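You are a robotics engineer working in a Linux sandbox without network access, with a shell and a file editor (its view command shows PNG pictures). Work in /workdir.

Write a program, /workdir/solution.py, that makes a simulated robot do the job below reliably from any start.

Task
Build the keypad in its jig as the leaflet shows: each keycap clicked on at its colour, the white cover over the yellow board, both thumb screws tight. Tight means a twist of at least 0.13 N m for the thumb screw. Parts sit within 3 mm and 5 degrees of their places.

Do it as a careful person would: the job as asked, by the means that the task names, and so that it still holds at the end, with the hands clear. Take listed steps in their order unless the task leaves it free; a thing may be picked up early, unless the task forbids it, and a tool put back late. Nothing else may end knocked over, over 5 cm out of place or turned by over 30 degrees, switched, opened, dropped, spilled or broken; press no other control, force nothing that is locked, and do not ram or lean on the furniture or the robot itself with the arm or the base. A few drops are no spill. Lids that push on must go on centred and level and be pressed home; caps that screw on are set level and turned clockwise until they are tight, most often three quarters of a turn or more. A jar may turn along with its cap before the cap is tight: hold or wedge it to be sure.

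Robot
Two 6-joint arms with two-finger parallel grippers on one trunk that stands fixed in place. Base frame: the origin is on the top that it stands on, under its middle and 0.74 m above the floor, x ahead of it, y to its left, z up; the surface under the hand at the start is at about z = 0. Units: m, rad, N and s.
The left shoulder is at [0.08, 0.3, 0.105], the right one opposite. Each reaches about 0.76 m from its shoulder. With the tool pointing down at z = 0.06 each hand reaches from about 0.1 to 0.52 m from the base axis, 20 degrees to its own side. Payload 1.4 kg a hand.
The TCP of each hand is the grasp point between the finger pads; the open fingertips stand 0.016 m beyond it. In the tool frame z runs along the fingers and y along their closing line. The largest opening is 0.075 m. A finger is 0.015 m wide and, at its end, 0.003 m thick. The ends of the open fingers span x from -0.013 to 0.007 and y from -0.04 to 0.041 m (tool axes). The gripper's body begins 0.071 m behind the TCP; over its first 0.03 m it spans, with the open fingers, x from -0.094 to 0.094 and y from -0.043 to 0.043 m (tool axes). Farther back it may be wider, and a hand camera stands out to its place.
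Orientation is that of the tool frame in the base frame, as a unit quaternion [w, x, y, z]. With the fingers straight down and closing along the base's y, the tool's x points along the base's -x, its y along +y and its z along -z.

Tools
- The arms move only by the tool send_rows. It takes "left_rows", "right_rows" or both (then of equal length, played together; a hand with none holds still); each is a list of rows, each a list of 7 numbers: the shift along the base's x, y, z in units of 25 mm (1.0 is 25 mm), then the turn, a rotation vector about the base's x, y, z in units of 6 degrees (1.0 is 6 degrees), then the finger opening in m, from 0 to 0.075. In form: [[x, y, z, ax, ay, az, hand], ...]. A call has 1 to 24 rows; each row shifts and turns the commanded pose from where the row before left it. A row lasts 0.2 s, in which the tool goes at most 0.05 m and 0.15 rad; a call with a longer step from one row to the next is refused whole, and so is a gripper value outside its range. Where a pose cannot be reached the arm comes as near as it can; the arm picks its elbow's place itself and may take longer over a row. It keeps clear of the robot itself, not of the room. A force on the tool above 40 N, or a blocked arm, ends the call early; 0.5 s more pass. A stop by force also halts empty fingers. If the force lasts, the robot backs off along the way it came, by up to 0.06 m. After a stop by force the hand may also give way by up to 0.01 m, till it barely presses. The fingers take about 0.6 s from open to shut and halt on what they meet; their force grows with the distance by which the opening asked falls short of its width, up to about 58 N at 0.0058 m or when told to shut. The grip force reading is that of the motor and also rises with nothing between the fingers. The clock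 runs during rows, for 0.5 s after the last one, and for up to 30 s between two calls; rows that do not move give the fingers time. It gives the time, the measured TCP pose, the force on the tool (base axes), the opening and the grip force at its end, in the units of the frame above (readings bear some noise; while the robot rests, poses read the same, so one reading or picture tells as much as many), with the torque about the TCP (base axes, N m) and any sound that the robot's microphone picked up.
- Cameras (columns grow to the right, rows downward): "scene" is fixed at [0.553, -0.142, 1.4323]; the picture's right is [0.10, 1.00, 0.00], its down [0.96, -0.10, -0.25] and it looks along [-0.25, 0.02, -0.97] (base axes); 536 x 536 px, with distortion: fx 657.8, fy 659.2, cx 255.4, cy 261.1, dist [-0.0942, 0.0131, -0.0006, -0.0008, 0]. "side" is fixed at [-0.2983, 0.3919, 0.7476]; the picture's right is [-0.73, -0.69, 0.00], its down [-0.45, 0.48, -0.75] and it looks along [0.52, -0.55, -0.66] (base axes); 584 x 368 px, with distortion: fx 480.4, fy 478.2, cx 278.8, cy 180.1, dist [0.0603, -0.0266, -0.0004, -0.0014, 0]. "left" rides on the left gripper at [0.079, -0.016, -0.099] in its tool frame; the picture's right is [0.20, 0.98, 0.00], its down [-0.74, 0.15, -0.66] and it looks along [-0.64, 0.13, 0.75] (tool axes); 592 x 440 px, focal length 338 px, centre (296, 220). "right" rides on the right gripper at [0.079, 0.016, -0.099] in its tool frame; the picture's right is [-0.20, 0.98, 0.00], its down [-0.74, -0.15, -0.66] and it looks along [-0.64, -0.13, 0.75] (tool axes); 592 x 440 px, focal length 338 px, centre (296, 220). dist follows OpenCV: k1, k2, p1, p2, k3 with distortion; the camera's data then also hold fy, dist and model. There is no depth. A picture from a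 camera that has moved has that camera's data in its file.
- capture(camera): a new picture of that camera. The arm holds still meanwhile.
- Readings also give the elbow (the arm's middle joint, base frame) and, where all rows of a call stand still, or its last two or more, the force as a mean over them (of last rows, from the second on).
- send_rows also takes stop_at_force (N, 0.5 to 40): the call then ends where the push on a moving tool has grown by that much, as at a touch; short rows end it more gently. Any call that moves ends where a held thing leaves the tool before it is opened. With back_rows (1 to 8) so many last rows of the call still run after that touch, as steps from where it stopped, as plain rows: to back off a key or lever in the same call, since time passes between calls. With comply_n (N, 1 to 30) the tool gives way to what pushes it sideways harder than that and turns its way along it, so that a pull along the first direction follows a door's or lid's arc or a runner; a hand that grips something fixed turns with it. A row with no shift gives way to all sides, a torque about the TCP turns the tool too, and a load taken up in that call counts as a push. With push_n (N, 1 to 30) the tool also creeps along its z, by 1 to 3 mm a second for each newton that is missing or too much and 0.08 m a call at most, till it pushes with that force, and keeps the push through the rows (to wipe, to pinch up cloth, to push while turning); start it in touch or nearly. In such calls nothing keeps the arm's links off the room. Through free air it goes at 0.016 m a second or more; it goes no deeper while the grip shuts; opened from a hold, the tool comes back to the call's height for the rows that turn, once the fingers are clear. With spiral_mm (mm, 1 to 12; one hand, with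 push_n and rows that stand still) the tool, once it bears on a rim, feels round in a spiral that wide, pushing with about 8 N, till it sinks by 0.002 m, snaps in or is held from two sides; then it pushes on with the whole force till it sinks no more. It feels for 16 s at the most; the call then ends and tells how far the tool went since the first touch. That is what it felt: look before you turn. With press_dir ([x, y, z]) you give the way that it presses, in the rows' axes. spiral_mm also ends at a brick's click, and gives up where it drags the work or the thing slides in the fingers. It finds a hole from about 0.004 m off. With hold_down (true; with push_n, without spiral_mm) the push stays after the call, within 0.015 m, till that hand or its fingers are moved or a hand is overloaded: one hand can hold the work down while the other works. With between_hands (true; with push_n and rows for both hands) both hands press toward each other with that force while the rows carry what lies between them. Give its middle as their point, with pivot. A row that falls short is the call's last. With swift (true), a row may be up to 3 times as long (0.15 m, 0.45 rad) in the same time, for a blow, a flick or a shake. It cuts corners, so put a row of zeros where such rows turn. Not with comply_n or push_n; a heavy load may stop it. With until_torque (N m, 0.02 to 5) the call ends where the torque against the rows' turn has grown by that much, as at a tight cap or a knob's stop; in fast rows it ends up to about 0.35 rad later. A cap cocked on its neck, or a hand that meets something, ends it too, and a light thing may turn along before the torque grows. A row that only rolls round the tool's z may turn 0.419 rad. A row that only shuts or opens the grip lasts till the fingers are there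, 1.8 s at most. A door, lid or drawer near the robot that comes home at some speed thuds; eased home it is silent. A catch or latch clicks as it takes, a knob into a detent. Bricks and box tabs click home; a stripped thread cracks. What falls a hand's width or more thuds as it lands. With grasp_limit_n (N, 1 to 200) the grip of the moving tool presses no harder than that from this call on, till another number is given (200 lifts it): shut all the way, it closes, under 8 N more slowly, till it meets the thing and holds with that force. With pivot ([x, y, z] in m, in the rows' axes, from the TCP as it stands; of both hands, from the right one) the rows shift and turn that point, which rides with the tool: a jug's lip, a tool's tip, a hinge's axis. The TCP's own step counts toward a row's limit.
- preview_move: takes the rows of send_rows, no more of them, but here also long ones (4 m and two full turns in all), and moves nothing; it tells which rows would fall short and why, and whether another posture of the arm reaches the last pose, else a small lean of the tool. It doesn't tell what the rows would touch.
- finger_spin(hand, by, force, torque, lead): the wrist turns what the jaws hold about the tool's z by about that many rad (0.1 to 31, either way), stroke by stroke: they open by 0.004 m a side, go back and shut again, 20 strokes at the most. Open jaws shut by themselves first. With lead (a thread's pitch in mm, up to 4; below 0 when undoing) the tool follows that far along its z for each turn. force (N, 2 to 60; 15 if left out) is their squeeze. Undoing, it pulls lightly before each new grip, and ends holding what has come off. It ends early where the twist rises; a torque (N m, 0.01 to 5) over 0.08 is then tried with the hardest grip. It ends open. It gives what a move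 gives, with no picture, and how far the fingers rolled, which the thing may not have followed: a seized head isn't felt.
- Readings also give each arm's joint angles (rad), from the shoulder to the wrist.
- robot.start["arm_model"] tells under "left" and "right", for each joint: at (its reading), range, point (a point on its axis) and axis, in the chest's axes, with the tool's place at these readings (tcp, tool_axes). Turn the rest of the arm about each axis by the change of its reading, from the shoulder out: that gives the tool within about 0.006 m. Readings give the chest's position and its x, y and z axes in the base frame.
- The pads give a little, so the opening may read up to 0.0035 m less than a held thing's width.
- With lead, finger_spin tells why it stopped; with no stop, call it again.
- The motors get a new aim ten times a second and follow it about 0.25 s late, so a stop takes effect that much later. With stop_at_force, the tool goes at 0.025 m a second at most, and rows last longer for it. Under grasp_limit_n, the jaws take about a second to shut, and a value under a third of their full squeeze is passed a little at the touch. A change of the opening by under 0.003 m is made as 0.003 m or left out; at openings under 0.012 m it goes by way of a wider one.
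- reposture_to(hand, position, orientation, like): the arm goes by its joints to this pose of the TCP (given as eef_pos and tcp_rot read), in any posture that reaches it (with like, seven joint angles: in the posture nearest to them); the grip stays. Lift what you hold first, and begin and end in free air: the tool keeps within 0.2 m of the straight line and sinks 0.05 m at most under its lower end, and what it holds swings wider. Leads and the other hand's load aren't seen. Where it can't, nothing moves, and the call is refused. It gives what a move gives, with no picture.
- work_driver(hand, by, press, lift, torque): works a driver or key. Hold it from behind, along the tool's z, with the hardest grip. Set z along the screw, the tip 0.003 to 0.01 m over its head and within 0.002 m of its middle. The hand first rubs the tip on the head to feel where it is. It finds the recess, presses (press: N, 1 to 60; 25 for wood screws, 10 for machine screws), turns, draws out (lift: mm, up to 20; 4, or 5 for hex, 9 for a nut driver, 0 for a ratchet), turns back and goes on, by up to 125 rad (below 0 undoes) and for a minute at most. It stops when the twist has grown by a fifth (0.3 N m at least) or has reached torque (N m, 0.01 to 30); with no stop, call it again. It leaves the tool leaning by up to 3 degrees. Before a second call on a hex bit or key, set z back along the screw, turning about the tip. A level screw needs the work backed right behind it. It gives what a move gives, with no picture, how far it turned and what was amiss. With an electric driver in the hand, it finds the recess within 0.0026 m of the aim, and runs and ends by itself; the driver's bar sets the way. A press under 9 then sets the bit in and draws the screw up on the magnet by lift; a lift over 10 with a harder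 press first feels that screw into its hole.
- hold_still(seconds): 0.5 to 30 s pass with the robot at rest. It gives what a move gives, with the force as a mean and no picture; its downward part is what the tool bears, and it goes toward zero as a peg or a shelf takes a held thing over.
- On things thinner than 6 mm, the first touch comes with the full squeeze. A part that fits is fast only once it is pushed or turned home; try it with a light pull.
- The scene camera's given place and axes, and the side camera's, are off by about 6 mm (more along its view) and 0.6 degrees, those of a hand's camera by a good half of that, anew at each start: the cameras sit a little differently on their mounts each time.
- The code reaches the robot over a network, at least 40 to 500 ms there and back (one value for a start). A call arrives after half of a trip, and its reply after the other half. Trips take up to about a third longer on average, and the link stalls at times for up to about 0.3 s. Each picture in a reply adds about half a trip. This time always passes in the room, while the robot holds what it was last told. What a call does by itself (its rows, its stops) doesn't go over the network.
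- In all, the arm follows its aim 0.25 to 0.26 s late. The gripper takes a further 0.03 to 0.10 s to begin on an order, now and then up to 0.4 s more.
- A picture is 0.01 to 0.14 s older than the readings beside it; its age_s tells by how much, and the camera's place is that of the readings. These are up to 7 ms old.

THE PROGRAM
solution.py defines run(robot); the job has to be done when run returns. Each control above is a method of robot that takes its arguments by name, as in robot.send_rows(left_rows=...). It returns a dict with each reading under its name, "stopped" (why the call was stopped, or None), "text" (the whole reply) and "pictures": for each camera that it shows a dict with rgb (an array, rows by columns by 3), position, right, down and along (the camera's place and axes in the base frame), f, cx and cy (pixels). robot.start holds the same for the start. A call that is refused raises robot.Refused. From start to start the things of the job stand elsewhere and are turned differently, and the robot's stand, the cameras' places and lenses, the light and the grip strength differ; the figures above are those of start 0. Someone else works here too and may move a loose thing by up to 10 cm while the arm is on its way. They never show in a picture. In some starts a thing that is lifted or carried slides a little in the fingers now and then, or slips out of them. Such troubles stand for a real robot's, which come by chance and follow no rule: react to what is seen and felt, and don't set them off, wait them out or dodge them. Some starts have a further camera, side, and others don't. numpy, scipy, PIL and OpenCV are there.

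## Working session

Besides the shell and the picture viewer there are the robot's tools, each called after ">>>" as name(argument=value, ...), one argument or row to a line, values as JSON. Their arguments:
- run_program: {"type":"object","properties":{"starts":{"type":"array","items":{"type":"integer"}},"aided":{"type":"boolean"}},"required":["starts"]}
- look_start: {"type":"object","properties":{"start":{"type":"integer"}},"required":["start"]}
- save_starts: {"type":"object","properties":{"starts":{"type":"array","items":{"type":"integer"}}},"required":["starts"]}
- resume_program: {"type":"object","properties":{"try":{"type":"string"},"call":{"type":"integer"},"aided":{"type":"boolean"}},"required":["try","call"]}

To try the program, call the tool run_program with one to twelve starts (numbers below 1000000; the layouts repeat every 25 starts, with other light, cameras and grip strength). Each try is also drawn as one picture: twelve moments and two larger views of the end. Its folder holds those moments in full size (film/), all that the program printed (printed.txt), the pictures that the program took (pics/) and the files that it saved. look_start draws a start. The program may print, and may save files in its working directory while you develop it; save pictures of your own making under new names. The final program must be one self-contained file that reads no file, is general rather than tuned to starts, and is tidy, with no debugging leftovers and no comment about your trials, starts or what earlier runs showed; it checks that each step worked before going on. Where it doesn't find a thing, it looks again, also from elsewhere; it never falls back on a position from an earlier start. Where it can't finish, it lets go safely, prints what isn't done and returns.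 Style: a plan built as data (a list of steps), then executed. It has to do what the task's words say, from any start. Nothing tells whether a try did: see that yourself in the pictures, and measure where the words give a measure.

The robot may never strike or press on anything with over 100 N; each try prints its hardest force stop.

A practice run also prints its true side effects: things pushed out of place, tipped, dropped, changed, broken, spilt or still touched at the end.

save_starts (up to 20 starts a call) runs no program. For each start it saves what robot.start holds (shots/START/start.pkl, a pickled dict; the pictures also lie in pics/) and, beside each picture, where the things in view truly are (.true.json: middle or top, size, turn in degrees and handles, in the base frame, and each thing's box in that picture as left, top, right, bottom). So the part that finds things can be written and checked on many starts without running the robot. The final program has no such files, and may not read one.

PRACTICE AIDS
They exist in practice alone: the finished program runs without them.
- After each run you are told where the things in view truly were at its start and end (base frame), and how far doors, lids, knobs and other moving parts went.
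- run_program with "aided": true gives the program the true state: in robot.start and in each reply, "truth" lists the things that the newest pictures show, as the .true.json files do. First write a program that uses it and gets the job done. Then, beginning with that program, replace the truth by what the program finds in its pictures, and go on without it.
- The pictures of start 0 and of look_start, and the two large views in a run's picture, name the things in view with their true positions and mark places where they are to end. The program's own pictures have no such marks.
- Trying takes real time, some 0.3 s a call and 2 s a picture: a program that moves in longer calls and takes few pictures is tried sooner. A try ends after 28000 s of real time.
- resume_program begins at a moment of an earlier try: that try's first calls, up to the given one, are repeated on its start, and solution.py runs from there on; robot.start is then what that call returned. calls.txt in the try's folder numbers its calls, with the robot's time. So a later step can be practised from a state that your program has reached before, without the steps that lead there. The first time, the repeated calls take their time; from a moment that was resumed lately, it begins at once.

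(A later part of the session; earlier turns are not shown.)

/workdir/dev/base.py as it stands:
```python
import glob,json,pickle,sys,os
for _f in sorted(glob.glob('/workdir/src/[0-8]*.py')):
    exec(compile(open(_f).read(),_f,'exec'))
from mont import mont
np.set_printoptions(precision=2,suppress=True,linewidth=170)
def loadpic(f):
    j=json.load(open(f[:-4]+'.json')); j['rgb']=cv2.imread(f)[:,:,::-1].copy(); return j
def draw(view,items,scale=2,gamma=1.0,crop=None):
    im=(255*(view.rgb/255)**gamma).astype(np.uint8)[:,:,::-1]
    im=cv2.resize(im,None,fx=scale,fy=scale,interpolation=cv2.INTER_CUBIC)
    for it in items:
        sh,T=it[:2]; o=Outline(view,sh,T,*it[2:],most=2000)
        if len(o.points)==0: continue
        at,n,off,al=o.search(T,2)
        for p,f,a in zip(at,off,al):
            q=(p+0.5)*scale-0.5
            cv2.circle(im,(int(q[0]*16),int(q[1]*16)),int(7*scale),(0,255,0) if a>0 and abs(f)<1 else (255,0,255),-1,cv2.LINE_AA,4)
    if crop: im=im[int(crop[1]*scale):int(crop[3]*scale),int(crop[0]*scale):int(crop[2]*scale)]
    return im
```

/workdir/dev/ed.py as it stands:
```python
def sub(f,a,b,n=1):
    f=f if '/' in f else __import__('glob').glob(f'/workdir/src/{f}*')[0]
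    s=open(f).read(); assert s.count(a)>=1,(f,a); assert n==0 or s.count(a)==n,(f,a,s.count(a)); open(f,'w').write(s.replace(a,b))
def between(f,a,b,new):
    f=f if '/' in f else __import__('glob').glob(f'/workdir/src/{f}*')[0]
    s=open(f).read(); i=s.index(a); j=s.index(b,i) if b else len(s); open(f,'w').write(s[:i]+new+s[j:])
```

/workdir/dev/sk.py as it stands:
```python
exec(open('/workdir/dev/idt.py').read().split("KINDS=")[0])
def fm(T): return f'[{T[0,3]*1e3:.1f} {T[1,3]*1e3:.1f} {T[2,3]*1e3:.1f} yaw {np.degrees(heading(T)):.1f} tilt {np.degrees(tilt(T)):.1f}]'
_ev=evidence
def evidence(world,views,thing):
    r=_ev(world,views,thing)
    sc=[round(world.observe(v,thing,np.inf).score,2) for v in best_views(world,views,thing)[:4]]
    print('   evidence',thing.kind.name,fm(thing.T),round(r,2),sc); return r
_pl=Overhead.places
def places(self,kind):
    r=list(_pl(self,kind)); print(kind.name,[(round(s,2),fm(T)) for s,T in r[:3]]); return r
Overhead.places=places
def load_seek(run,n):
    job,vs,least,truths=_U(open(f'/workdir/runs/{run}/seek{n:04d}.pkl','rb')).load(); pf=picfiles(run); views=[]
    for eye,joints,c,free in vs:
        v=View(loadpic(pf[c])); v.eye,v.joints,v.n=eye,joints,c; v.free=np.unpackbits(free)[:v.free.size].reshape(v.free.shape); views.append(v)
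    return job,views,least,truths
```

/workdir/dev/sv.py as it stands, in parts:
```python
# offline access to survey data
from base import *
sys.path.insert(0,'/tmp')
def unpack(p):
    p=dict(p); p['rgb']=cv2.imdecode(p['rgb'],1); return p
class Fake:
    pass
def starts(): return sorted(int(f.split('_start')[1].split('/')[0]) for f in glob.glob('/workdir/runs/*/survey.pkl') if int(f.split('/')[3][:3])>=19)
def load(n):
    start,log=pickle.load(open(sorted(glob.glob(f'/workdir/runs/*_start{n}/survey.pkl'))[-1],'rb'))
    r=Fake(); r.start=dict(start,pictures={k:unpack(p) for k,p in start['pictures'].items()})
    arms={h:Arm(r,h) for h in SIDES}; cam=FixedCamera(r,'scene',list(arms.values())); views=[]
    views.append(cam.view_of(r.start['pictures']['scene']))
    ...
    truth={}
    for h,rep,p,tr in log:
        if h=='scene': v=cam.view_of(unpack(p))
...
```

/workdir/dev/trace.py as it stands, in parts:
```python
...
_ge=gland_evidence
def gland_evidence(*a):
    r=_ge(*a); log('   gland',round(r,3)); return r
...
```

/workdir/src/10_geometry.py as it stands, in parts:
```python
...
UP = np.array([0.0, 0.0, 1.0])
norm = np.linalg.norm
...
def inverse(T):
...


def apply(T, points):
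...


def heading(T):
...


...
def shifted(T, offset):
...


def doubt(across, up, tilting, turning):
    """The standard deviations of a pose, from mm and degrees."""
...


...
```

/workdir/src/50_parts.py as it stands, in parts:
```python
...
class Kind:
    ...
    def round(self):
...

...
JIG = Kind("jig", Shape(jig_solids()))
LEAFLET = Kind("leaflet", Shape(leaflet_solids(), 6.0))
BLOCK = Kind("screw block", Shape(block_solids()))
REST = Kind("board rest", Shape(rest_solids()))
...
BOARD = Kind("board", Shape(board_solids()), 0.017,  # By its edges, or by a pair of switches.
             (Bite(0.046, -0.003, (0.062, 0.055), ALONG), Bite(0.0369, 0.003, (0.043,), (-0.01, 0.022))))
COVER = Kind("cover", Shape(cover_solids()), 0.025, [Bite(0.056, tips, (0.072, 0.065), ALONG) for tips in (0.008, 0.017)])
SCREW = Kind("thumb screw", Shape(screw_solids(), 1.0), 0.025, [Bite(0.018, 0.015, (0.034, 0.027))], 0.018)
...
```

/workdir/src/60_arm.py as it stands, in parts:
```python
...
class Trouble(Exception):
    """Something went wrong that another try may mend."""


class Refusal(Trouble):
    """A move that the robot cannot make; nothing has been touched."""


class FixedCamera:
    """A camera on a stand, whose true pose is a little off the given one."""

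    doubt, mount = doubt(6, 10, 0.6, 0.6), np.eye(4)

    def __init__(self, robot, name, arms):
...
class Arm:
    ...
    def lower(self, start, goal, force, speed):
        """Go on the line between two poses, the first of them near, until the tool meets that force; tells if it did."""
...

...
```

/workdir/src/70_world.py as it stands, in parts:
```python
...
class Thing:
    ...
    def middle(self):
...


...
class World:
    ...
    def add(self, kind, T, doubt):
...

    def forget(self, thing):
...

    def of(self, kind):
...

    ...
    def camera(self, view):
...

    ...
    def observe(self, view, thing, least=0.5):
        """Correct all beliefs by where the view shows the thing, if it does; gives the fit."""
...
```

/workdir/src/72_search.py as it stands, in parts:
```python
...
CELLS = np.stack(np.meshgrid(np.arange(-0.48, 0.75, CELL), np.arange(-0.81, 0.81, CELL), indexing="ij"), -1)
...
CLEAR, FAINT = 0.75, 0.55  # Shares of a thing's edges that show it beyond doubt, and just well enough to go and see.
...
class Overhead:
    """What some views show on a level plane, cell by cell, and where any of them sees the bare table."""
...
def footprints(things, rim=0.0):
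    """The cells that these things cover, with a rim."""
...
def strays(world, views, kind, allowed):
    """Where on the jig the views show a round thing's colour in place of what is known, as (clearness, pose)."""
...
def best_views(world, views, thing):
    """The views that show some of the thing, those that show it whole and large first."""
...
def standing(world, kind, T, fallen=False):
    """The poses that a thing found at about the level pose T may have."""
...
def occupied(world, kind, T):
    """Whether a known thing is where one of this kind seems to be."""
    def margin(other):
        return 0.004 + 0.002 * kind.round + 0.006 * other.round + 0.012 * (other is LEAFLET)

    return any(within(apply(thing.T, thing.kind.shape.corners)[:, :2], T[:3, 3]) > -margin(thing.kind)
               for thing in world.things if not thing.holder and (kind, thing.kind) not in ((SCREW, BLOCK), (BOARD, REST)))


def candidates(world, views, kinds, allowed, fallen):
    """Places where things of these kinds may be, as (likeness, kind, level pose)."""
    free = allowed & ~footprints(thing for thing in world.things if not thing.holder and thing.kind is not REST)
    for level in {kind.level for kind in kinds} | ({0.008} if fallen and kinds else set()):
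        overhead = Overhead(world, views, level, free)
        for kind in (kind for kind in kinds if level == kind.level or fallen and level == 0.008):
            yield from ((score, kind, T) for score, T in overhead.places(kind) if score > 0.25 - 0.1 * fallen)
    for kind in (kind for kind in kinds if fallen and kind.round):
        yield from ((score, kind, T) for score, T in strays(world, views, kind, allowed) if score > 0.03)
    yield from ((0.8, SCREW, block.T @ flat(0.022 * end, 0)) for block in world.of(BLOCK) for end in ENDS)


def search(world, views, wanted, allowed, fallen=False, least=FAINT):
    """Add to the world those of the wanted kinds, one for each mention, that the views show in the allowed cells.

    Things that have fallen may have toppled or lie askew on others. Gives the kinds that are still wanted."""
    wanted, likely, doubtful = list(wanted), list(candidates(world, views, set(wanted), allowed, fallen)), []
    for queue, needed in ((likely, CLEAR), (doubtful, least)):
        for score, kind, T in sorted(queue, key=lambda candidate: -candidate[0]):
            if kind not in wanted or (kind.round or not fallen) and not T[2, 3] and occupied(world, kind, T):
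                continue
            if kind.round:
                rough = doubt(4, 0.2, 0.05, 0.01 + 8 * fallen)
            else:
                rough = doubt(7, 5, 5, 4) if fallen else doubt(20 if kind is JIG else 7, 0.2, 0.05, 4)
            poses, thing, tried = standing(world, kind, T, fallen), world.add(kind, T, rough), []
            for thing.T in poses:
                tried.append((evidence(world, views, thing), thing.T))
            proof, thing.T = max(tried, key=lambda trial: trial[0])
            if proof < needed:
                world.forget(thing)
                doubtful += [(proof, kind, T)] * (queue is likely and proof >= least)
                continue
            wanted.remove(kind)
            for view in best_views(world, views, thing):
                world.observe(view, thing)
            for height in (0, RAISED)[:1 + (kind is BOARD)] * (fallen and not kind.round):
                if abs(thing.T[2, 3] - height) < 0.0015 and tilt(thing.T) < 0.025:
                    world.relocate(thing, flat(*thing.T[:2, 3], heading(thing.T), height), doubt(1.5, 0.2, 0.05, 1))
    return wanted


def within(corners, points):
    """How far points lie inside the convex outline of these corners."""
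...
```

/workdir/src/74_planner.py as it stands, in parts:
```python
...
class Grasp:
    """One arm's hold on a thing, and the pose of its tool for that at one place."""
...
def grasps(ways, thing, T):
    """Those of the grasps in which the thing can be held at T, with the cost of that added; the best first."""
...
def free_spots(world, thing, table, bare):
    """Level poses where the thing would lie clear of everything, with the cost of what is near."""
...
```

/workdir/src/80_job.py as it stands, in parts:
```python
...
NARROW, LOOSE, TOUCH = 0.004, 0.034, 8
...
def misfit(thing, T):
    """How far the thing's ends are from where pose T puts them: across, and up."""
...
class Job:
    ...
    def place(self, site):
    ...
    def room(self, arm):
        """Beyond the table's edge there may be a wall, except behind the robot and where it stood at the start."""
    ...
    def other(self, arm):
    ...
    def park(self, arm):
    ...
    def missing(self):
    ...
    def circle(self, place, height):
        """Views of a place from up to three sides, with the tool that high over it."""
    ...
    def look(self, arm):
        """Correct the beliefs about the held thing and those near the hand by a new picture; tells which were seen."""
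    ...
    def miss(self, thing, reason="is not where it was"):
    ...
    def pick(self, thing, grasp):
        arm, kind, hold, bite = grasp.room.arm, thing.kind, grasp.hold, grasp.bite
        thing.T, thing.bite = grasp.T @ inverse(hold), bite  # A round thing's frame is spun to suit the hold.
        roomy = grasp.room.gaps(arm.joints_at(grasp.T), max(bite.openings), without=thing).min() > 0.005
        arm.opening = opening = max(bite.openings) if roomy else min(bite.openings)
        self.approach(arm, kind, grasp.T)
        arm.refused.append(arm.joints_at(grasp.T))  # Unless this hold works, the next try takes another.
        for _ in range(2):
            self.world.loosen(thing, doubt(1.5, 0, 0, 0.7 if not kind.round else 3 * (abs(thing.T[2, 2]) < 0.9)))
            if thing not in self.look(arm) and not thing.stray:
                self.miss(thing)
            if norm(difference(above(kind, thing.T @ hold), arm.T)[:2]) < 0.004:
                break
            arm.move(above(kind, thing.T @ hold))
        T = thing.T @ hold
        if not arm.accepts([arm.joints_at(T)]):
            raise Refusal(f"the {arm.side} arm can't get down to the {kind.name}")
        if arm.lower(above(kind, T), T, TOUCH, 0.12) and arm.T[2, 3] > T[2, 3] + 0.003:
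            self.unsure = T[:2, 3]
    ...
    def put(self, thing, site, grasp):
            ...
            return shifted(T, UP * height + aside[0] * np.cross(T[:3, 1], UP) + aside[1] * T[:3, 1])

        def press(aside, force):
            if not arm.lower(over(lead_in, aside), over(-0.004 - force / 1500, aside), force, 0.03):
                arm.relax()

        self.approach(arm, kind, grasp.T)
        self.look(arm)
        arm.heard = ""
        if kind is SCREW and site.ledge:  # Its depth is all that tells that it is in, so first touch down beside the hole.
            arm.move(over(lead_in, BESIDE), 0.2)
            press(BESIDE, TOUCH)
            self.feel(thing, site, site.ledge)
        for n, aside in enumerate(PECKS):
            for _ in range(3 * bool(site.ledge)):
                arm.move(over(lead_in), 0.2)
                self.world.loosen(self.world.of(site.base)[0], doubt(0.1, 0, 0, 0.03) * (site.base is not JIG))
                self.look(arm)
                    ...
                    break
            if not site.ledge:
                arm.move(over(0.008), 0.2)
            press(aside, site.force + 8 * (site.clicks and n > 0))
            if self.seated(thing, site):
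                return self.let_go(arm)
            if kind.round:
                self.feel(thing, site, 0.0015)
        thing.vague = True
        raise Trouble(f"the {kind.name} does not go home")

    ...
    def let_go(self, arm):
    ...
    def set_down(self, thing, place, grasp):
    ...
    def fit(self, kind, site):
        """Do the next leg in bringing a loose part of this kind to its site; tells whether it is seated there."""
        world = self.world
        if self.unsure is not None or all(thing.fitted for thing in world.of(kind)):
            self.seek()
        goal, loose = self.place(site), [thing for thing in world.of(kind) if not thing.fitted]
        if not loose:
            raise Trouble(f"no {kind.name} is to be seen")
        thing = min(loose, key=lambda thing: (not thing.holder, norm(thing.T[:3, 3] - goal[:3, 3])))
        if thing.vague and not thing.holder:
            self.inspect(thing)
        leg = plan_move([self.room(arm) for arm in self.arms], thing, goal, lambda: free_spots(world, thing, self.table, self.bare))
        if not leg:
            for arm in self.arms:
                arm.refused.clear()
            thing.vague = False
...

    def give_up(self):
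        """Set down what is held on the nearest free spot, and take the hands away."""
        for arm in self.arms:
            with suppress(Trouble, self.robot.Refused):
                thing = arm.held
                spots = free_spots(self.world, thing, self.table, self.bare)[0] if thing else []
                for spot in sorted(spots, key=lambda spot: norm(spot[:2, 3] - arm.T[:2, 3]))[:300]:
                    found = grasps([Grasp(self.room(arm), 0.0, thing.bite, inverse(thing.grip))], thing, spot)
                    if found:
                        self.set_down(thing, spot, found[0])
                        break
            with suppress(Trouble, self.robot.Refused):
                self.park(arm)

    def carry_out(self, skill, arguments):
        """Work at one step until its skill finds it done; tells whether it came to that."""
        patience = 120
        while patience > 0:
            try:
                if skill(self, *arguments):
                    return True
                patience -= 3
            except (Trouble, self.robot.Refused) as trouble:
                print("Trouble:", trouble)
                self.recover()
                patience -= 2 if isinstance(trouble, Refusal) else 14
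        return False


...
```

```bash
cd /workdir/dev; cat > fl2.py <<'E'
exec(open('/workdir/dev/sk.py').read())
evidence=_ev; Overhead.places=_pl
SET=['101:157','103:551','103:586','107:684','107:728','120:568','120:603']
def refine(w,views,thing,rounds=3):
    out=[]
    for _ in range(rounds):
        vs=best_views(w,views,thing)[:4]
        fits=[(w.observe(v,thing,np.inf),v) for v in vs]
        f,v=max(fits,key=lambda p:p[0].score*min(1,p[0].sought/100))
        out.append([round(p[0].score,2) for p in fits])
        if f.score>0: thing.T=w.camera(v)@f.T
    return out
for spec in (sys.argv[1:] or SET):
    s,n=spec.split(':'); job,views,least,truths=load_seek('039_start'+s,int(n)); w=job.world
    for kind in [k for k in job.missing() if not k.round]:
        tr=truths[kind.name][0]; print(spec,len(views),kind.name,tr['centre'],tr['yaw'],tr['tilt'])
        allowed=(within(job.table,CELLS)>0.012)&~footprints(w.of(LEAFLET))
        for level in (0.045,):
            t0=time.time(); o=Overhead(w,views,level,allowed); o.bare[:]=1; c=list(o.places(kind))
            print('  ',level,[(round(s,2),int(T[0,3]*1e3),int(T[1,3]*1e3),int(np.degrees(heading(T)))) for s,T in c],f'{time.time()-t0:.1f}s')
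            for sc,T in c:
                if norm(T[:2,3]-tr['centre'][:2])<0.04:
                    for P in standing(w,kind,T,True):
                        t=w.add(kind,P,doubt(7,5,10,4)); t0=time.time(); r=refine(w,views,t); print('     ',fm(P),'->',fm(t.T),r,f'{time.time()-t0:.1f}s'); w.forget(t)
E
python3 fl2.py
```

```text
101:157 3 board [0.323, 0.122, 0.03] -94.0 5
   0.045 [(0.63, 318, 120, -90), (0.51, 264, -365, 170), (0.51, 324, 168, 85), (0.43, 324, 204, 85), (0.42, 270, -341, 165), (0.37, 330, 234, 85)] 2.8s
      [318.0 120.0 13.0 yaw -90.0 tilt 0.0] -> [326.5 122.0 27.3 yaw -94.4 tilt 5.8] [[0.81, 0.88, 0.88], [0.81, 0.89, 0.9], [0.81, 0.9, 0.9]] 0.9s
      [318.0 120.0 13.0 yaw 90.0 tilt 0.0] -> [325.6 110.6 25.2 yaw 86.3 tilt 6.1] [[0.45, 0.4, 0.23], [0.47, 0.39, 0.35], [0.47, 0.39, 0.34]] 2.2s
      [318.0 120.0 22.8 yaw -90.0 tilt 32.3] -> [326.6 122.0 27.7 yaw -94.5 tilt 6.1] [[0.81, 0.91, 0.9], [0.8, 0.88, 0.89], [0.81, 0.89, 0.9]] 0.8s
      [318.0 120.0 22.8 yaw 90.0 tilt 32.3] -> [327.6 142.5 29.4 yaw 86.8 tilt 7.0] [[0.11, 0.68, 0.36], [0.5, 0.69, 0.38], [0.5, 0.68, 0.38]] 1.9s
103:551 3 cover [0.339, 0.257, 0.048] -72.0 22
   0.045 [(0.41, 66, 90, 145), (0.41, 360, 270, -69), (0.4, 384, -71, -100), (0.37, 396, -23, 75), (0.36, 132, 42, -40), (0.36, 102, 60, -19)] 1.4s
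      [360.0 270.0 42.4 yaw -68.2 tilt 20.4] -> [346.0 262.4 37.4 yaw -71.6 tilt 21.8] [[0.14, 0.9, 0.93], [0.97, 0.9, 0.91], [0.97, 0.9, 0.91]] 0.8s
      [360.0 270.0 42.4 yaw 111.8 tilt 20.4] -> [339.6 281.2 36.9 yaw 108.3 tilt 21.9] [[0.13, 0.65, 0.58], [0.82, 0.65, 0.59], [0.81, 0.65, 0.6]] 1.1s
103:586 14 cover [0.339, 0.257, 0.048] -72.0 22
   0.045 [(0.45, 360, 270, -69), (0.36, 594, -407, 19), (0.36, 372, 240, -69), (0.36, 654, -389, 19), (0.35, 216, -413, 180), (0.35, 654, 396, -95)] 1.8s
      [360.0 270.0 42.4 yaw -68.2 tilt 20.4] -> [346.0 262.4 37.4 yaw -71.6 tilt 21.8] [[0.77, 0.1, 0.17, 0.13], [0.97, 0.77, 0.86, 0.71], [0.97, 0.77, 0.86, 0.72]] 1.6s
      [360.0 270.0 42.4 yaw 111.8 tilt 20.4] -> [349.7 250.9 38.1 yaw 108.3 tilt 21.8] [[0.6, 0.14, 0.13, 0.59], [0.58, 0.74, 0.59, 0.62], [0.58, 0.74, 0.59, 0.62]] 2.1s
      [372.0 240.0 43.0 yaw -71.0 tilt 44.0] -> [346.0 262.4 37.4 yaw -71.6 tilt 21.8] [[0.43, 0.77, 0.62, 0.73], [0.97, 0.77, 0.85, 0.71], [0.97, 0.77, 0.86, 0.72]] 1.6s
      [372.0 240.0 43.0 yaw 109.0 tilt 44.0] -> [346.9 264.2 32.3 yaw 109.1 tilt 71.8] [[0.58, 0.31, 0.62, 0.27], [0.5, 0.67, 0.58, 0.74], [0.55, 0.75, 0.53, 0.74]] 1.8s
107:684 3 cover [0.338, -0.07, 0.05] -67.0 17
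   0.045 [(0.43, 480, -131, -155), (0.42, 462, -239, 135), (0.39, 432, -257, 115), (0.39, 462, -101, -135), (0.36, 222, 84, -35), (0.35, 348, -65, -69)] 1.4s
      [348.0 -66.0 47.9 yaw -70.0 tilt 0.1] -> [337.0 -76.0 40.3 yaw -67.4 tilt 16.7] [[0.97, 0.92, 0.97], [0.97, 0.92, 0.97], [0.97, 0.92, 0.97]] 0.7s
      [348.0 -66.0 47.9 yaw 110.0 tilt 0.1] -> [329.3 -57.5 39.8 yaw 112.6 tilt 16.7] [[0.66, 0.76, 0.83], [0.78, 0.78, 0.83], [0.78, 0.78, 0.83]] 1.5s
107:728 16 cover [0.338, -0.07, 0.05] -67.0 17
   0.045 [(0.45, 702, -611, -95), (0.45, 708, -371, 85), (0.43, 708, -407, 85), (0.43, 480, -137, -160), (0.42, 462, -233, 135), (0.42, 708, -497, 85)] 1.9s
120:568 3 cover [0.314, 0.257, 0.041] -99.0 34
   0.045 [(0.42, 312, 264, -100), (0.39, 324, 426, -85), (0.39, 378, -71, -75), (0.38, 360, 426, -109), (0.38, 270, 408, -45), (0.38, 120, 270, 95)] 1.4s
      [312.0 264.0 37.8 yaw -100.0 tilt 41.7] -> [321.1 257.6 32.1 yaw -99.6 tilt 33.2] [[0.98, 0.95, 0.96], [0.98, 0.96, 0.95], [0.98, 0.96, 0.95]] 0.6s
      [312.0 264.0 37.8 yaw 80.0 tilt 41.7] -> [324.6 276.7 32.0 yaw 80.6 tilt 33.8] [[0.8, 0.41, 0.8], [0.79, 0.8, 0.69], [0.79, 0.8, 0.69]] 1.3s
120:603 14 cover [0.314, 0.257, 0.041] -99.0 34
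   0.045 [(0.5, 714, 378, -95), (0.49, 714, 312, -85), (0.46, 690, 288, -80), (0.44, 720, 276, -80), (0.44, 702, 408, -100), (0.43, 312, 258, -100)] 1.8s
      [312.0 258.0 40.2 yaw -100.0 tilt 43.2] -> [321.1 257.6 32.1 yaw -99.6 tilt 33.2] [[0.98, 0.97, 0.89, 0.97], [0.98, 0.97, 0.89, 0.97], [0.98, 0.97, 0.89, 0.97]] 0.8s
      [312.0 258.0 40.2 yaw 80.0 tilt 43.2] -> [324.2 276.9 32.3 yaw 80.2 tilt 33.4] [[0.8, 0.64, 0.74, 0.53], [0.79, 0.75, 0.75, 0.66], [0.79, 0.75, 0.74, 0.66]] 2.2s
```

```bash
cd /workdir/dev; cat > _e.py <<'E'
from ed import *
sub('72','''def gland_evidence(''','''def converge(world, views, thing):
    """Move a thing that may lie askew to where the view that bears it out best has it."""
    fits = [(world.observe(view, thing, least=np.inf), view) for view in best_views(world, views, thing)[:4]]
    for found, view in sorted(fits, key=lambda pair: pair[0].score * min(pair[0].sought, 100))[-1:]:
        thing.T = world.camera(view) @ found.T if found.score else thing.T


def gland_evidence(''')
sub('72','''    for kind in (kind for kind in kinds if fallen and kind.round):
        yield from ((score, kind, T) for score, T in strays(world, views, kind, allowed) if score > 0.03)
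''','''    for kind in (kind for kind in kinds if fallen and kind.round):
        yield from ((score, kind, T) for score, T in strays(world, views, kind, allowed) if score > 0.03)
    for kind in (kind for kind in kinds if fallen and kind in (BOARD, COVER)):
        overhead = Overhead(world, views, 0.04, allowed & footprints(world.of(JIG), 0.12) & ~footprints(world.of(LEAFLET)))
        yield from ((score, kind, T) for score, T in overhead.places(kind) if score > 0.25)
''')
sub('72','''            for thing.T in poses:
                tried.append''','''            for thing.T in poses:
                if askew:
                    converge(world, views, thing)
                tried.append''')
sub('72','''            if kind not in wanted or (kind.round or not fallen) and not T[2, 3] and occupied(world, kind, T):
                continue
            if kind.round:
                rough = doubt(4, 0.2, 0.05, 0.01 + 8 * fallen)
            else:
                rough = doubt(7, 5, 5, 4) if fallen else doubt(20 if kind is JIG else 7, 0.2, 0.05, 4)
''','''            askew = fallen and not kind.round
            if kind not in wanted or not (askew or T[2, 3]) and occupied(world, kind, T):
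                continue
            if kind.round:
                rough = doubt(4, 0.2, 0.05, 0.01 + 8 * fallen)
            else:
                rough = doubt(7, 5, 10, 4) if askew else doubt(20 if kind is JIG else 7, 0.2, 0.05, 4)
''')
sub('72','''            if proof < needed:
                world.forget(thing)
                doubtful += [(proof, kind, T)] * (queue is likely and proof >= least)''','''            if proof < max(needed, 0.7 * askew):
                world.forget(thing)
                doubtful += [(proof, kind, T)] * (queue is likely and proof >= max(least, 0.7 * askew))''')
sub('72','''[:1 + (kind is BOARD)] * (fallen and not kind.round):''','''[:1 + (kind is BOARD)] * askew:''')
E
python3 _e.py; (python3 ts.py 039_start101:0157 039_start103:0551 039_start107:0684 039_start120:0568 039_start101:0090 039_start103:0150 039_start107:0093 > /tmp/a.txt &  python3 ts.py 039_start120:0086 039_start124:0091 039_start124:0154  039_start113:0071 039_start113:0090 039_start107:0176 039_start123:0046 > /tmp/b.txt; wait); cat /tmp/a.txt /tmp/b.txt | cut -c1-260
```

```text
start101 157 3 [('board', [([0.323, 0.122, 0.03], -94.0, 5)])] -> board [326.6 122.4 26.0 yaw -93.8 tilt 5.9] bite 0.0369 cost 9.0 direct True missing [] 14s
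start103 551 3 [('cover', [([0.339, 0.257, 0.048], -72.0, 22)])] -> cover [346.7 262.0 37.5 yaw -71.7 tilt 21.8] bite 0.056 cost 3.1 direct True missing [] 11s
start107 684 3 [('cover', [([0.338, -0.07, 0.05], -67.0, 17)])] -> missing ['cover'] 27s
start120 568 3 [('cover', [([0.314, 0.257, 0.041], -99.0, 34)])] -> cover [321.2 257.5 32.3 yaw -99.4 tilt 33.7] bite 0.056 cost 0.6 direct True missing [] 10s
start101 90 3 [('case', [([0.194, 0.039, 0.02], -102.0, 5)]), ('thumb screw', [([0.221, -0.106, 0.016], 151.0, 153)])] -> case [202.3 46.6 4.6 yaw -101.9 tilt 4.9] bite 0.056 cost 0.5 direct True thumb screw [411.1 126.1 8.9 yaw 54.0 tilt 90.0] NO WAY missing 
start103 150 3 [('red keycap', [([0.351, 0.194, 0.035], 170.0, 90), ([0.322, 0.243, 0.04], 130.0, 0)])] -> red keycap [360.3 192.9 35.5 yaw 74.4 tilt 90.0] bite 0.015 cost 2.5 direct False missing [] 3s
start107 93 3 [('board', [([0.276, 0.169, 0.019], -90.0, 0)])] -> board [281.0 163.8 13.0 yaw -90.5 tilt 0.0] bite 0.046 cost 1.9 direct True missing [] 13s
start120 86 3 [('board', [([0.183, 0.479, 0.019], -103.0, 0)])] -> board [184.2 481.5 13.0 yaw -103.6 tilt 0.0] bite 0.046 cost 0.8 direct True missing [] 14s
start124 91 3 [('board', [([0.266, 0.316, 0.011], -117.0, 12)])] -> board [271.2 316.6 4.8 yaw -116.6 tilt 12.9] bite 0.0369 cost 7.7 direct True missing [] 11s
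start124 154 3 [('red keycap', [([0.413, 0.034, 0.008], -107.0, 0)])] -> red keycap [417.5 34.6 0.0 yaw -0.2 tilt 0.0] bite 0.015 cost 0.2 direct True missing [] 2s
start113 71 11 [('case', [([0.255, 0.194, 0.023], -84.0, 17)])] -> case [249.7 201.9 8.5 yaw -83.8 tilt 17.2] bite 0.056 cost 1.1 direct True missing [] 7s
start113 90 17 [('case', [([0.255, 0.194, 0.023], -84.0, 17)])] -> case [250.0 201.9 8.4 yaw -83.8 tilt 16.9] bite 0.056 cost 1.1 direct True missing [] 18s
start107 176 3 [('green keycap', [([0.251, -0.149, 0.008], 89.0, 90)])] -> green keycap [244.8 -151.9 7.5 yaw -162.0 tilt 90.0] bite 0.015 cost 1.1 direct False missing [] 4s
start123 46 3 [('case', [([0.242, 0.094, 0.02], -145.0, 144)])] -> missing ['case'] 9s
```

```bash
cd /workdir; for s in 100 122; do echo == $s; grep "DROPPED\|LOST\|STOCK\|TROUBLE\|IDENT\|STEP\|GIVE\| pick \| put " runs/039_start$s/log.txt | sed -n '/thumb screw$/,$p' | cut -c1-170 | head -42; done
```

```text
== 100
 501 STEP put in the first thumb screw
 501  pick thumb screw [410.6 -400.2 4.0 yaw 74.9 tilt 0.0] right bite 0.018 cost 1.1 lean 0
 512  put thumb screw [333.7 -24.0 36.5 yaw -90.2 tilt 0.0] 0.0065 cost 0.4 tool x [-0.5, -0.86, 0.0]
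 517 DROPPED thumb screw jig [ -9.1   4.4 115.5]
 517 TROUBLE slipped on purpose
 526 LOST thumb screw [([0.406, -0.086, 0.009], 94.0, 90)]
 526 STOCK missing [] | thumb screw [407.5 -85.9 -0.1 yaw -2.3 tilt 0.0]
 538    IDENTIFY thumb screw 0.80 mid [410.3 -84.1   8.9] axis [1.0, 0.05, 0.0] TRUE [406.0 -86.0 -4.0 yaw 94.0 tilt 0.0] 90
 538 TROUBLE there is no way to bring the thumb screw to its place
 539  pick thumb screw [410.3 -84.1 -11.1 yaw 0.0 tilt 0.0] right bite 0.018 cost 5.3 lean -36
 547 TROUBLE the thumb screw is not where it was
 559 LOST thumb screw [([0.406, -0.083, 0.009], 92.0, 90)]
 559 STOCK missing [] | thumb screw [372.0 -250.1 23.9 yaw -88.3 tilt 90.0]
 569    IDENTIFY thumb screw 0.40 mid [ 371.9 -243.8   16.9] axis [-0.14, 0.99, 0.0] TRUE [401.0 -441.0 4.0 yaw -106.0 tilt 0.0] 0
 569 TROUBLE the thumb screw is not where it was
 579 LOST thumb screw [([0.406, -0.083, 0.009], 92.0, 90)]
 579 STOCK missing [] | thumb screw [400.5 -441.4 4.0 yaw 74.1 tilt 0.0]
 589    IDENTIFY thumb screw 0.94 mid [ 399.5 -440.5   22. ] axis [0.0, 0.0, 1.0] TRUE [401.0 -441.0 4.0 yaw -106.0 tilt 0.0] 0
 589  pick thumb screw [399.5 -440.5 4.0 yaw 74.8 tilt 0.0] right bite 0.018 cost 2.3 lean 0
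 597  put thumb screw [334.4 -24.5 36.5 yaw -90.4 tilt 0.0] 0.0065 cost 0.3 tool x [-0.26, -0.96, -0.0]
 611 STEP put in the second thumb screw
 611  pick thumb screw [399.6 -441.7 4.0 yaw 74.9 tilt 0.0] right bite 0.018 cost 1.1 lean 0
 616 TROUBLE the thumb screw is not where it was
 626 LOST thumb screw [([0.406, -0.083, 0.009], 92.0, 90)]
 626 STOCK missing [] | thumb screw [421.2 -404.3 8.9 yaw 75.2 tilt 90.0]
 638    IDENTIFY thumb screw 0.24 mid [ 407.2 -386.8   22.9] axis [-0.94, -0.34, 0.0] TRUE [406.0 -83.0 -4.0 yaw 92.0 tilt 0.0] 90
 638 TROUBLE the thumb screw is not where it was
 649 LOST thumb screw [([0.406, -0.083, 0.009], 92.0, 90)]
 649 STOCK missing [] | thumb screw [390.4 -255.4 16.9 yaw 14.9 tilt 90.0]
 659    IDENTIFY thumb screw 0.46 mid [ 371.  -255.9   16.9] axis [-0.02, 1.0, 0.0] TRUE [406.0 -83.0 -4.0 yaw 92.0 tilt 0.0] 90
 659 TROUBLE the thumb screw is not where it was
 670 LOST thumb screw [([0.406, -0.083, 0.009], 92.0, 90)]
 670 STOCK missing [] | thumb screw [392.6 -82.5 8.9 yaw 1.4 tilt 90.0]
 683    IDENTIFY thumb screw 0.72 mid [409.5 -81.8   8.9] axis [1.0, 0.0, 0.0] TRUE [406.0 -83.0 -4.0 yaw 92.0 tilt 0.0] 90
 683 TROUBLE there is no way to bring the thumb screw to its place
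 684  pick thumb screw [409.5 -81.8 -11.1 yaw 0.0 tilt 0.0] right bite 0.018 cost 5.2 lean -36
 691 TROUBLE the thumb screw is not where it was
 701 LOST thumb screw [([0.406, -0.082, 0.009], 91.0, 90)]
 701 STOCK missing ['thumb screw']
 745 LOST thumb screw [([0.406, -0.082, 0.009], 91.0, 90)]
 745 STOCK missing ['thumb screw']
 764 LOST thumb screw [([0.406, -0.082, 0.009], 91.0, 90)]
== 122
 711 STEP put in the first thumb screw
 711  pick thumb screw [402.0 -9.6 -0.1 yaw 0.0 tilt 0.0] left bite 0.018 cost 0.3 lean -10
 719  put thumb screw [331.5 277.4 36.7 yaw -89.9 tilt 0.0] 0.0065 cost 0.5 tool x [-0.26, 0.95, -0.17]
 724 DROPPED thumb screw jig [-62.8  35.5  72.8]
 724 TROUBLE slipped on purpose
 733 LOST thumb screw [([0.104, -0.009, 0.009], -123.0, 90)]
 733 STOCK missing ['thumb screw']
 769 LOST thumb screw [([0.104, -0.009, 0.009], -123.0, 90)]
 769 STOCK missing [] | thumb screw [280.3 61.1 8.9 yaw -77.1 tilt 90.0]
 784    IDENTIFY thumb screw 1.00 mid [293.2  42.1   8.9] axis [0.03, 1.0, 0.0] TRUE [104.0 -9.0 -4.0 yaw -123.0 tilt 0.0] 90
 784 TROUBLE there is no way to bring the thumb screw to its place
 785 TROUBLE the thumb screw is out of reach
 794 LOST thumb screw [([0.104, -0.009, 0.009], -123.0, 90)]
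 794 STOCK missing [] | thumb screw [108.3 -15.1 8.9 yaw -38.7 tilt 90.0]
 804    IDENTIFY thumb screw 0.96 mid [96.  -4.8  8.9] axis [-0.85, 0.53, 0.0] TRUE [104.0 -9.0 -4.0 yaw -123.0 tilt 0.0] 90
 804 TROUBLE there is no way to bring the thumb screw to its place
 805  pick thumb screw [96.0 -4.8 -11.1 yaw 0.0 tilt 0.0] right bite 0.018 cost 0.7 lean 10
 814 TROUBLE the thumb screw is not where it was
 826 LOST thumb screw [([0.103, -0.002, 0.009], -119.0, 90)]
 826 STOCK missing [] | thumb screw [110.5 -6.5 8.9 yaw 151.3 tilt 90.0]
 835    IDENTIFY thumb screw 0.85 mid [95.4  1.4  8.9] axis [-0.88, 0.48, 0.0] TRUE [103.0 -2.0 -4.0 yaw -119.0 tilt 0.0] 90
 835 TROUBLE there is no way to bring the thumb screw to its place
 836  pick thumb screw [95.4 1.4 -11.1 yaw 0.0 tilt 0.0] left bite 0.018 cost 1.0 lean 10
 846  put thumb screw [220.0 30.0 0.0 yaw -0.0 tilt 0.0] 0.0 cost 0.0 tool x [-0.49, 0.85, 0.18]
 863    IDENTIFY thumb screw 0.81 mid [221.3  33.5   8.9] axis [-0.85, 0.53, 0.0] TRUE [228.0 29.0 -4.0 yaw -122.0 tilt 0.0] 90
 863  pick thumb screw [236.6 24.0 8.9 yaw 148.3 tilt 90.0] left bite 0.018 cost 0.4 lean -40
 871  put thumb screw [331.3 278.0 36.7 yaw -89.9 tilt 0.0] 0.0065 cost 1.0 tool x [0.0, -0.63, 0.77]
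 885 STEP put in the second thumb screw
 885  pick thumb screw [507.1 -83.3 0.0 yaw -0.0 tilt 0.0] right bite 0.018 cost 2.7 lean -28
 895  put thumb screw [332.1 66.1 36.7 yaw -89.8 tilt 0.0] 0.0065 cost 0.7 tool x [-0.63, -0.62, -0.47]
 929 STEP tighten the first thumb screw
 989 STEP tighten the second thumb screw
1056 STEP take the hands away
```

```bash
cd /workdir/dev; cat > _e.py <<'E'
from ed import *
sub('72','''    """Whether a known thing is where one of this kind seems to be."""
    def margin(other):
        return 0.004 + 0.002 * kind.round + 0.006 * other.round + 0.012 * (other is LEAFLET)

    return any(within(apply(thing.T, thing.kind.shape.corners)[:, :2], T[:3, 3]) > -margin(thing.kind)
               for thing in world.things if not thing.holder and (kind, thing.kind) not in ((SCREW, BLOCK), (BOARD, REST)))
''','''    """Whether a known thing is where one of this kind seems to be; above the table, only its like is in the way."""
    def margin(other):
        return 0.004 + 0.002 * kind.round + 0.006 * other.round + 0.012 * (other is LEAFLET)

    rivals = [thing for thing in world.of(kind) if not thing.fitted] if T[2, 3] > 0.001 else world.things
    return any(within(apply(thing.T, thing.kind.shape.corners)[:, :2], T[:3, 3]) > -margin(thing.kind)
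               for thing in rivals if not thing.holder and (kind, thing.kind) not in ((SCREW, BLOCK), (BOARD, REST)))
''')
sub('72','''not (askew or T[2, 3]) and occupied''','''not askew and occupied''')
sub('60','''    """Something went wrong that another try may mend."""
''','''    """Something went wrong that another try may mend, at some cost in patience."""
    cost = 14
''')
sub('60','''    """A move that the robot cannot make; nothing has been touched."""
''','''    """A move that the robot cannot make; nothing has been touched."""
    cost = 2


class Absence(Trouble):
    """A part has been sought everywhere in vain."""
    cost = 40
''')
sub('80','''raise Trouble(f"no {kind.name} is to be seen")''','''raise Absence(f"no {kind.name} is to be seen")''')
sub('80','''patience -= 2 if isinstance(trouble, Refusal) else 14''','''patience -= getattr(trouble, "cost", Trouble.cost)''')
sub('80','''        arm.heard = ""
''','''        arm.heard, grip = "", thing.grip
''')
sub('80','''        thing.vague = True
        raise Trouble(f"the {kind.name} does not go home")''','''        thing.vague, thing.grip = True, grip
        raise Trouble(f"the {kind.name} does not go home")''')
sub('80','''            self.look(arm)
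            if max(misfit(thing, self.place(site))) < 0.0025:''','''            if thing not in self.look(arm) and evidence(world, self.circle(thing.middle[:2], 0.125), thing) < FAINT:
                self.miss(thing, "is not seen in its place")
            if max(misfit(thing, self.place(site))) < 0.0025:''')
between('80','''    def give_up(self):''','''    def carry_out(''','''    def lay_aside(self, arm):
        """Set the held thing down on the nearest free spot."""
        thing = arm.held
        take, spots = Grasp(self.room(arm), 0.0, thing.bite, inverse(thing.grip)), free_spots(self.world, thing, self.table, self.bare)[0]
        for spot in sorted(spots, key=lambda spot: norm(spot[:2, 3] - arm.T[:2, 3]))[:300]:
            for grasp in grasps([take], thing, spot):
                return self.set_down(thing, spot, grasp)

    def give_up(self):
        """Set down what is held, on a free spot or else on what lies under it, and take the hands away."""
        for arm in self.arms:
            with suppress(Trouble, self.robot.Refused):
                if arm.held:
                    self.lay_aside(arm)
            with suppress(Trouble, self.robot.Refused):
                if arm.held:
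                    arm.lower(arm.T, shifted(arm.T, -UP * arm.held.place[2, 3]), TOUCH, 0.08)
                    self.let_go(arm)
            with suppress(Trouble, self.robot.Refused):
                self.park(arm)

''')
E
python3 _e.py; cd ..; grep -h -A1 "SEATED \(case\|board\|cover\) 0.0[0-9]" runs/03[3-7]*/log.txt | grep look | awk '{s="";for(i=3;i<=NF&&$i!="off";i++)s=s" "$i; print s}' | grep -o "\(case\|board\|cover\) [01]\.[0-9]*" | sort | awk '{a[$1]=a[$1]" "$2} END{for(k in a)print k,a[k]}' | cut -c1-400
```

```text
board  0.81 0.82 0.83 0.84 0.84 0.85 0.85 0.86 0.86 0.87 0.87 0.87 0.88 0.89 0.90 0.90 0.90 0.90 0.90 0.90 0.91 0.92
case  0.52 0.55 0.56 0.59 0.61 0.61 0.61 0.62 0.62 0.62 0.62 0.63 0.64 0.64 0.65 0.67 0.69 0.69 0.69 0.69 0.70 0.72 0.73 0.74 0.74 0.77 0.77 0.78 0.79 0.79 0.80 0.81 0.82 0.83 0.83 0.83 0.83 0.83 0.84 0.84 0.84 0.85 0.85 0.86 0.90 0.93
cover  0.57 0.73 0.84 0.86 0.90 0.93 0.93 0.94 0.95 0.99 0.99 1.00 1.00 1.00 1.00 1.00 1.00 1.00 1.00 1.00 1.00 1.00 1.00
```

```bash
cd /workdir; for k in case board cover; do echo -n "$k: "; grep -h -A1 "SEATED $k 0.0[0-9]" runs/03[3-9]*/log.txt | grep look | sed 's/ off .*//' | awk -v k=$k '{f=0;for(i=3;i<NF;i++)if($i==k){printf "%s ",$(i+1);f=1}; if(!f)printf "none "}' | tr ' ' '\n' | sort | head -8 | tr '\n' ' '; echo; done; cd dev; sed -n 1,40p t25.py
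```

```text
case: 0.56 0.59 0.61 0.61 0.62 0.62 0.63 0.69 
board: 0.33 0.81 0.82 0.83 0.84 0.84 0.85 0.85 
cover: 0.84 0.86 0.90 0.90 0.99 0.99 1.00 1.00 
import sys,time; sys.path.insert(0,'/workdir/dev')
from sv import *
f=lambda T:f'({T[0,3]*1e3:.0f},{T[1,3]*1e3:.0f},{T[2,3]*1e3:.0f},{np.degrees(heading(T)):.0f})'
verbose='v' in sys.argv
LOG=[]
import base as _b
_ev=_b.evidence
def _e(w,v,t):
    r=_ev(w,v,t); LOG.append((t.kind.name,round(r,2),t.T[:2,3].copy())); return r
_b.evidence=_e
os.makedirs('/workdir/dev/worlds',exist_ok=True)
for n in [int(a) for a in sys.argv[1:] if a.isdigit()] or starts():
    r,arms,cam,w,allv,truth=load(n); P=lambda v:posture_of(v.eye.side,link_frames(v.eye.side,v.joints)[-1])
    views=allv[:3]+[v for v in allv[3:] if v.joints is None or (P(v)[1]<0.225 and P(v)[2]>0.135)]
    for e in (*arms.values(),cam): e.hue=table_hue(w,[v for v in views if v.eye is e])
    t0=time.time(); LOG.clear(); miss=[]
    table=Overhead(w,views,0).table(); miss+=search(w,views,[JIG],within(table,CELLS)>0.02)
    o=Overhead(w,views,0); table=o.table(); on=within(table,CELLS)>0.02
    ls,T=o.leaflet(w.of(JIG)[0]); w.add(LEAFLET,T,doubt(5,0.2,0.05,1))
    for wanted in ([CASE,BOARD,COVER,BLOCK],[SCREW]*2+[*CAPS.values()]*2): left=search(w,views,wanted,on); miss+=left
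    first=[k.name for k in miss if k is not BLOCK]
    if first: miss=search(w,allv,[k for k in miss if k is not BLOCK],on)
    out=[]; pairs=[]
    for t in w.things:
        c=[q for q in truth if q['name'].endswith({'case':'keypad case','board':'keypad board'}.get(t.kind.name,t.kind.name))]
        if c: Q=apply(t.T,(0.0065*(t.kind is CASE),0,0)); pairs.append((t,Q[:2],min(c,key=lambda q:norm(Q[:2]-q['centre'][:2]))))
    A=np.array([p[1] for p in pairs]); B=np.array([p[2]['centre'][:2] for p in pairs]); ok=norm(A-B,axis=1)<0.03; a0,b0=A[ok].mean(0),B[ok].mean(0)
    th=np.arctan2(((A[ok]-a0)[:,0]*(B[ok]-b0)[:,1]-(A[ok]-a0)[:,1]*(B[ok]-b0)[:,0]).sum(),((A[ok]-a0)*(B[ok]-b0)).sum()); R=turn(UP*th)[:2,:2]
    for t,Q,q in pairs:
        e=norm(R@(Q-a0)+b0-q['centre'][:2])*1e3; dy=0 if t.kind.round else np.degrees(wrap(heading(t.T)+th-np.radians(q['yaw'])))
        if t.kind in (LEAFLET,BLOCK): dy=(dy+90)%180-90
        if e>4 or abs(dy)>2: out.append(f'{t.kind.name} ERR {e:.0f}mm {dy:.0f}d')
    sc=[(l[1],min(norm(l[2]-t.T[:2,3]) for t in w.of(SCREW)+w.of(JIG))<0.012) for l in LOG if l[0]=='thumb screw']
    print(n,'1st',first,'MISS',[k.name for k in miss],*out,'screws',[a for a,b in sc if b],'false',[a for a,b in sc if not b],'caps<.85',[l[1] for l in LOG if 'keycap' in l[0] and l[1]<.85],flush=True)
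    pickle.dump(([(t.kind.name,t.T) for t in w.things],{h:a.error for h,a in arms.items()},o.bare>0.6,table),open(f'/workdir/dev/worlds/{n}.pkl','wb'))
```

```bash
cd /workdir/dev; cp -r worlds /tmp/worlds_bak; time (python3 t25.py $(seq 25 37) > /tmp/a.txt & python3 t25.py $(seq 38 49) > /tmp/b.txt; wait); cat /tmp/a.txt /tmp/b.txt | cut -c1-190
```

```text
25 1st [] MISS [] leaflet ERR 7mm -1d screws [0.9, 0.94] false [] caps<.85 []
26 1st ['black keycap'] MISS ['black keycap'] case ERR 10mm -179d screws [0.98, 0.94] false [0.08] caps<.85 [0.0, 0.54, 0.0, 0.23, 0.0, 0.0, 0.0, 0.0, 0.23, 0.0, 0.25, 0.0, 0.12]
27 1st [] MISS [] screws [0.94, 0.95] false [0.51] caps<.85 []
28 1st [] MISS [] case ERR 13mm -179d screws [1.0, 0.99] false [] caps<.85 []
29 1st [] MISS [] leaflet ERR 7mm -1d screws [0.99, 0.83] false [0.3] caps<.85 []
30 1st [] MISS [] screws [0.96, 0.94] false [] caps<.85 []
31 1st [] MISS [] case ERR 13mm -179d screws [0.99, 0.92] false [] caps<.85 []
32 1st [] MISS [] case ERR 12mm -180d screws [0.95, 0.95] false [] caps<.85 []
33 1st ['thumb screw'] MISS [] leaflet ERR 14mm 1d case ERR 11mm -180d cover ERR 4mm 0d screws [0.98, 0.5, 1.0] false [0.49, 0.57, 0.0, 0.0, 0.21, 0.55] caps<.85 []
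34 1st [] MISS [] leaflet ERR 5mm 1d case ERR 12mm -180d screws [0.97, 0.98] false [] caps<.85 []
35 1st [] MISS [] screws [0.83, 0.88] false [] caps<.85 []
36 1st [] MISS [] leaflet ERR 7mm -0d case ERR 12mm -180d screws [0.97, 0.82] false [] caps<.85 []
37 1st [] MISS [] leaflet ERR 7mm 0d screws [0.99, 0.98] false [] caps<.85 []
38 1st [] MISS [] case ERR 14mm 180d screws [0.91, 0.99] false [] caps<.85 []
39 1st [] MISS [] screws [0.99, 0.97] false [0.43] caps<.85 [0.0]
40 1st [] MISS [] case ERR 11mm 180d screws [0.93, 0.78] false [] caps<.85 []
41 1st [] MISS [] leaflet ERR 106mm 58d screws [0.98, 0.96] false [] caps<.85 []
42 1st [] MISS [] screws [0.98, 0.86] false [0.18] caps<.85 []
43 1st [] MISS [] case ERR 13mm -180d screws [1.0, 0.99] false [] caps<.85 []
44 1st [] MISS [] leaflet ERR 11mm 1d case ERR 14mm -180d blue keycap ERR 5mm 0d screws [0.99, 0.93] false [0.31] caps<.85 []
45 1st [] MISS [] case ERR 13mm -180d screws [0.98, 0.99] false [] caps<.85 []
46 1st [] MISS [] leaflet ERR 7mm -1d screws [0.95, 0.98] false [] caps<.85 []
47 1st [] MISS [] case ERR 13mm 180d screws [0.88, 1.0] false [] caps<.85 []
48 1st [] MISS [] leaflet ERR 13mm 1d screws [0.98, 0.95] false [0.0, 0.48] caps<.85 []
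49 1st [] MISS [] case ERR 13mm -179d screws [0.96, 0.97] false [] caps<.85 []
real	4m38.940s
user	8m51.661s
sys	0m1.465s
```

```bash
cd /workdir; ls shots/16 shots/16/pics; python3 - <<'E'
import json,glob
seen={}
for f in glob.glob('/workdir/shots/16/pics/*.true.json'):
    d=json.load(open(f)); d=d['things'] if isinstance(d,dict) else d
    for t in d: seen[(t['name'],tuple(t.get('centre',t.get('top',[]))))]=t
for k,t in sorted(seen.items()): print(k,t.get('yaw'))
E
```

```text
shots/16:
pics
start.pkl

shots/16/pics:
000_left.json
000_left.png
000_left.true.json
000_right.json
000_right.png
000_right.true.json
000_scene.json
000_scene.png
000_scene.true.json
000_side.json
000_side.png
000_side.true.json
('black keycap', (0.348, 0.25, 0.008)) -43.0
('black keycap', (0.414, 0.363, 0.008)) -69.0
('blue keycap', (0.188, 0.307, 0.008)) 159.0
('blue keycap', (0.375, 0.509, 0.008)) -5.0
('green keycap', (0.228, 0.292, 0.008)) 71.0
('green keycap', (0.328, 0.356, 0.008)) -127.0
('grey keypad case', (0.256, 0.095, 0.016)) 93.0
('orange keycap', (0.287, 0.286, 0.008)) -35.0
('orange keycap', (0.382, 0.404, 0.008)) 166.0
('red keycap', (0.175, 0.345, 0.008)) 87.0
('red keycap', (0.394, 0.182, 0.008)) 82.0
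('screw block', (0.232, 0.439, 0.007)) 69.0
('thumb screw', (0.224, 0.418, 0.017)) 69.0
('thumb screw', (0.24, 0.459, 0.017)) 69.0
('white keypad cover', (-0.343, 0.069, 0.011)) 40.0
('yellow keypad board', (-0.094, -0.132, 0.019)) 80.0
```

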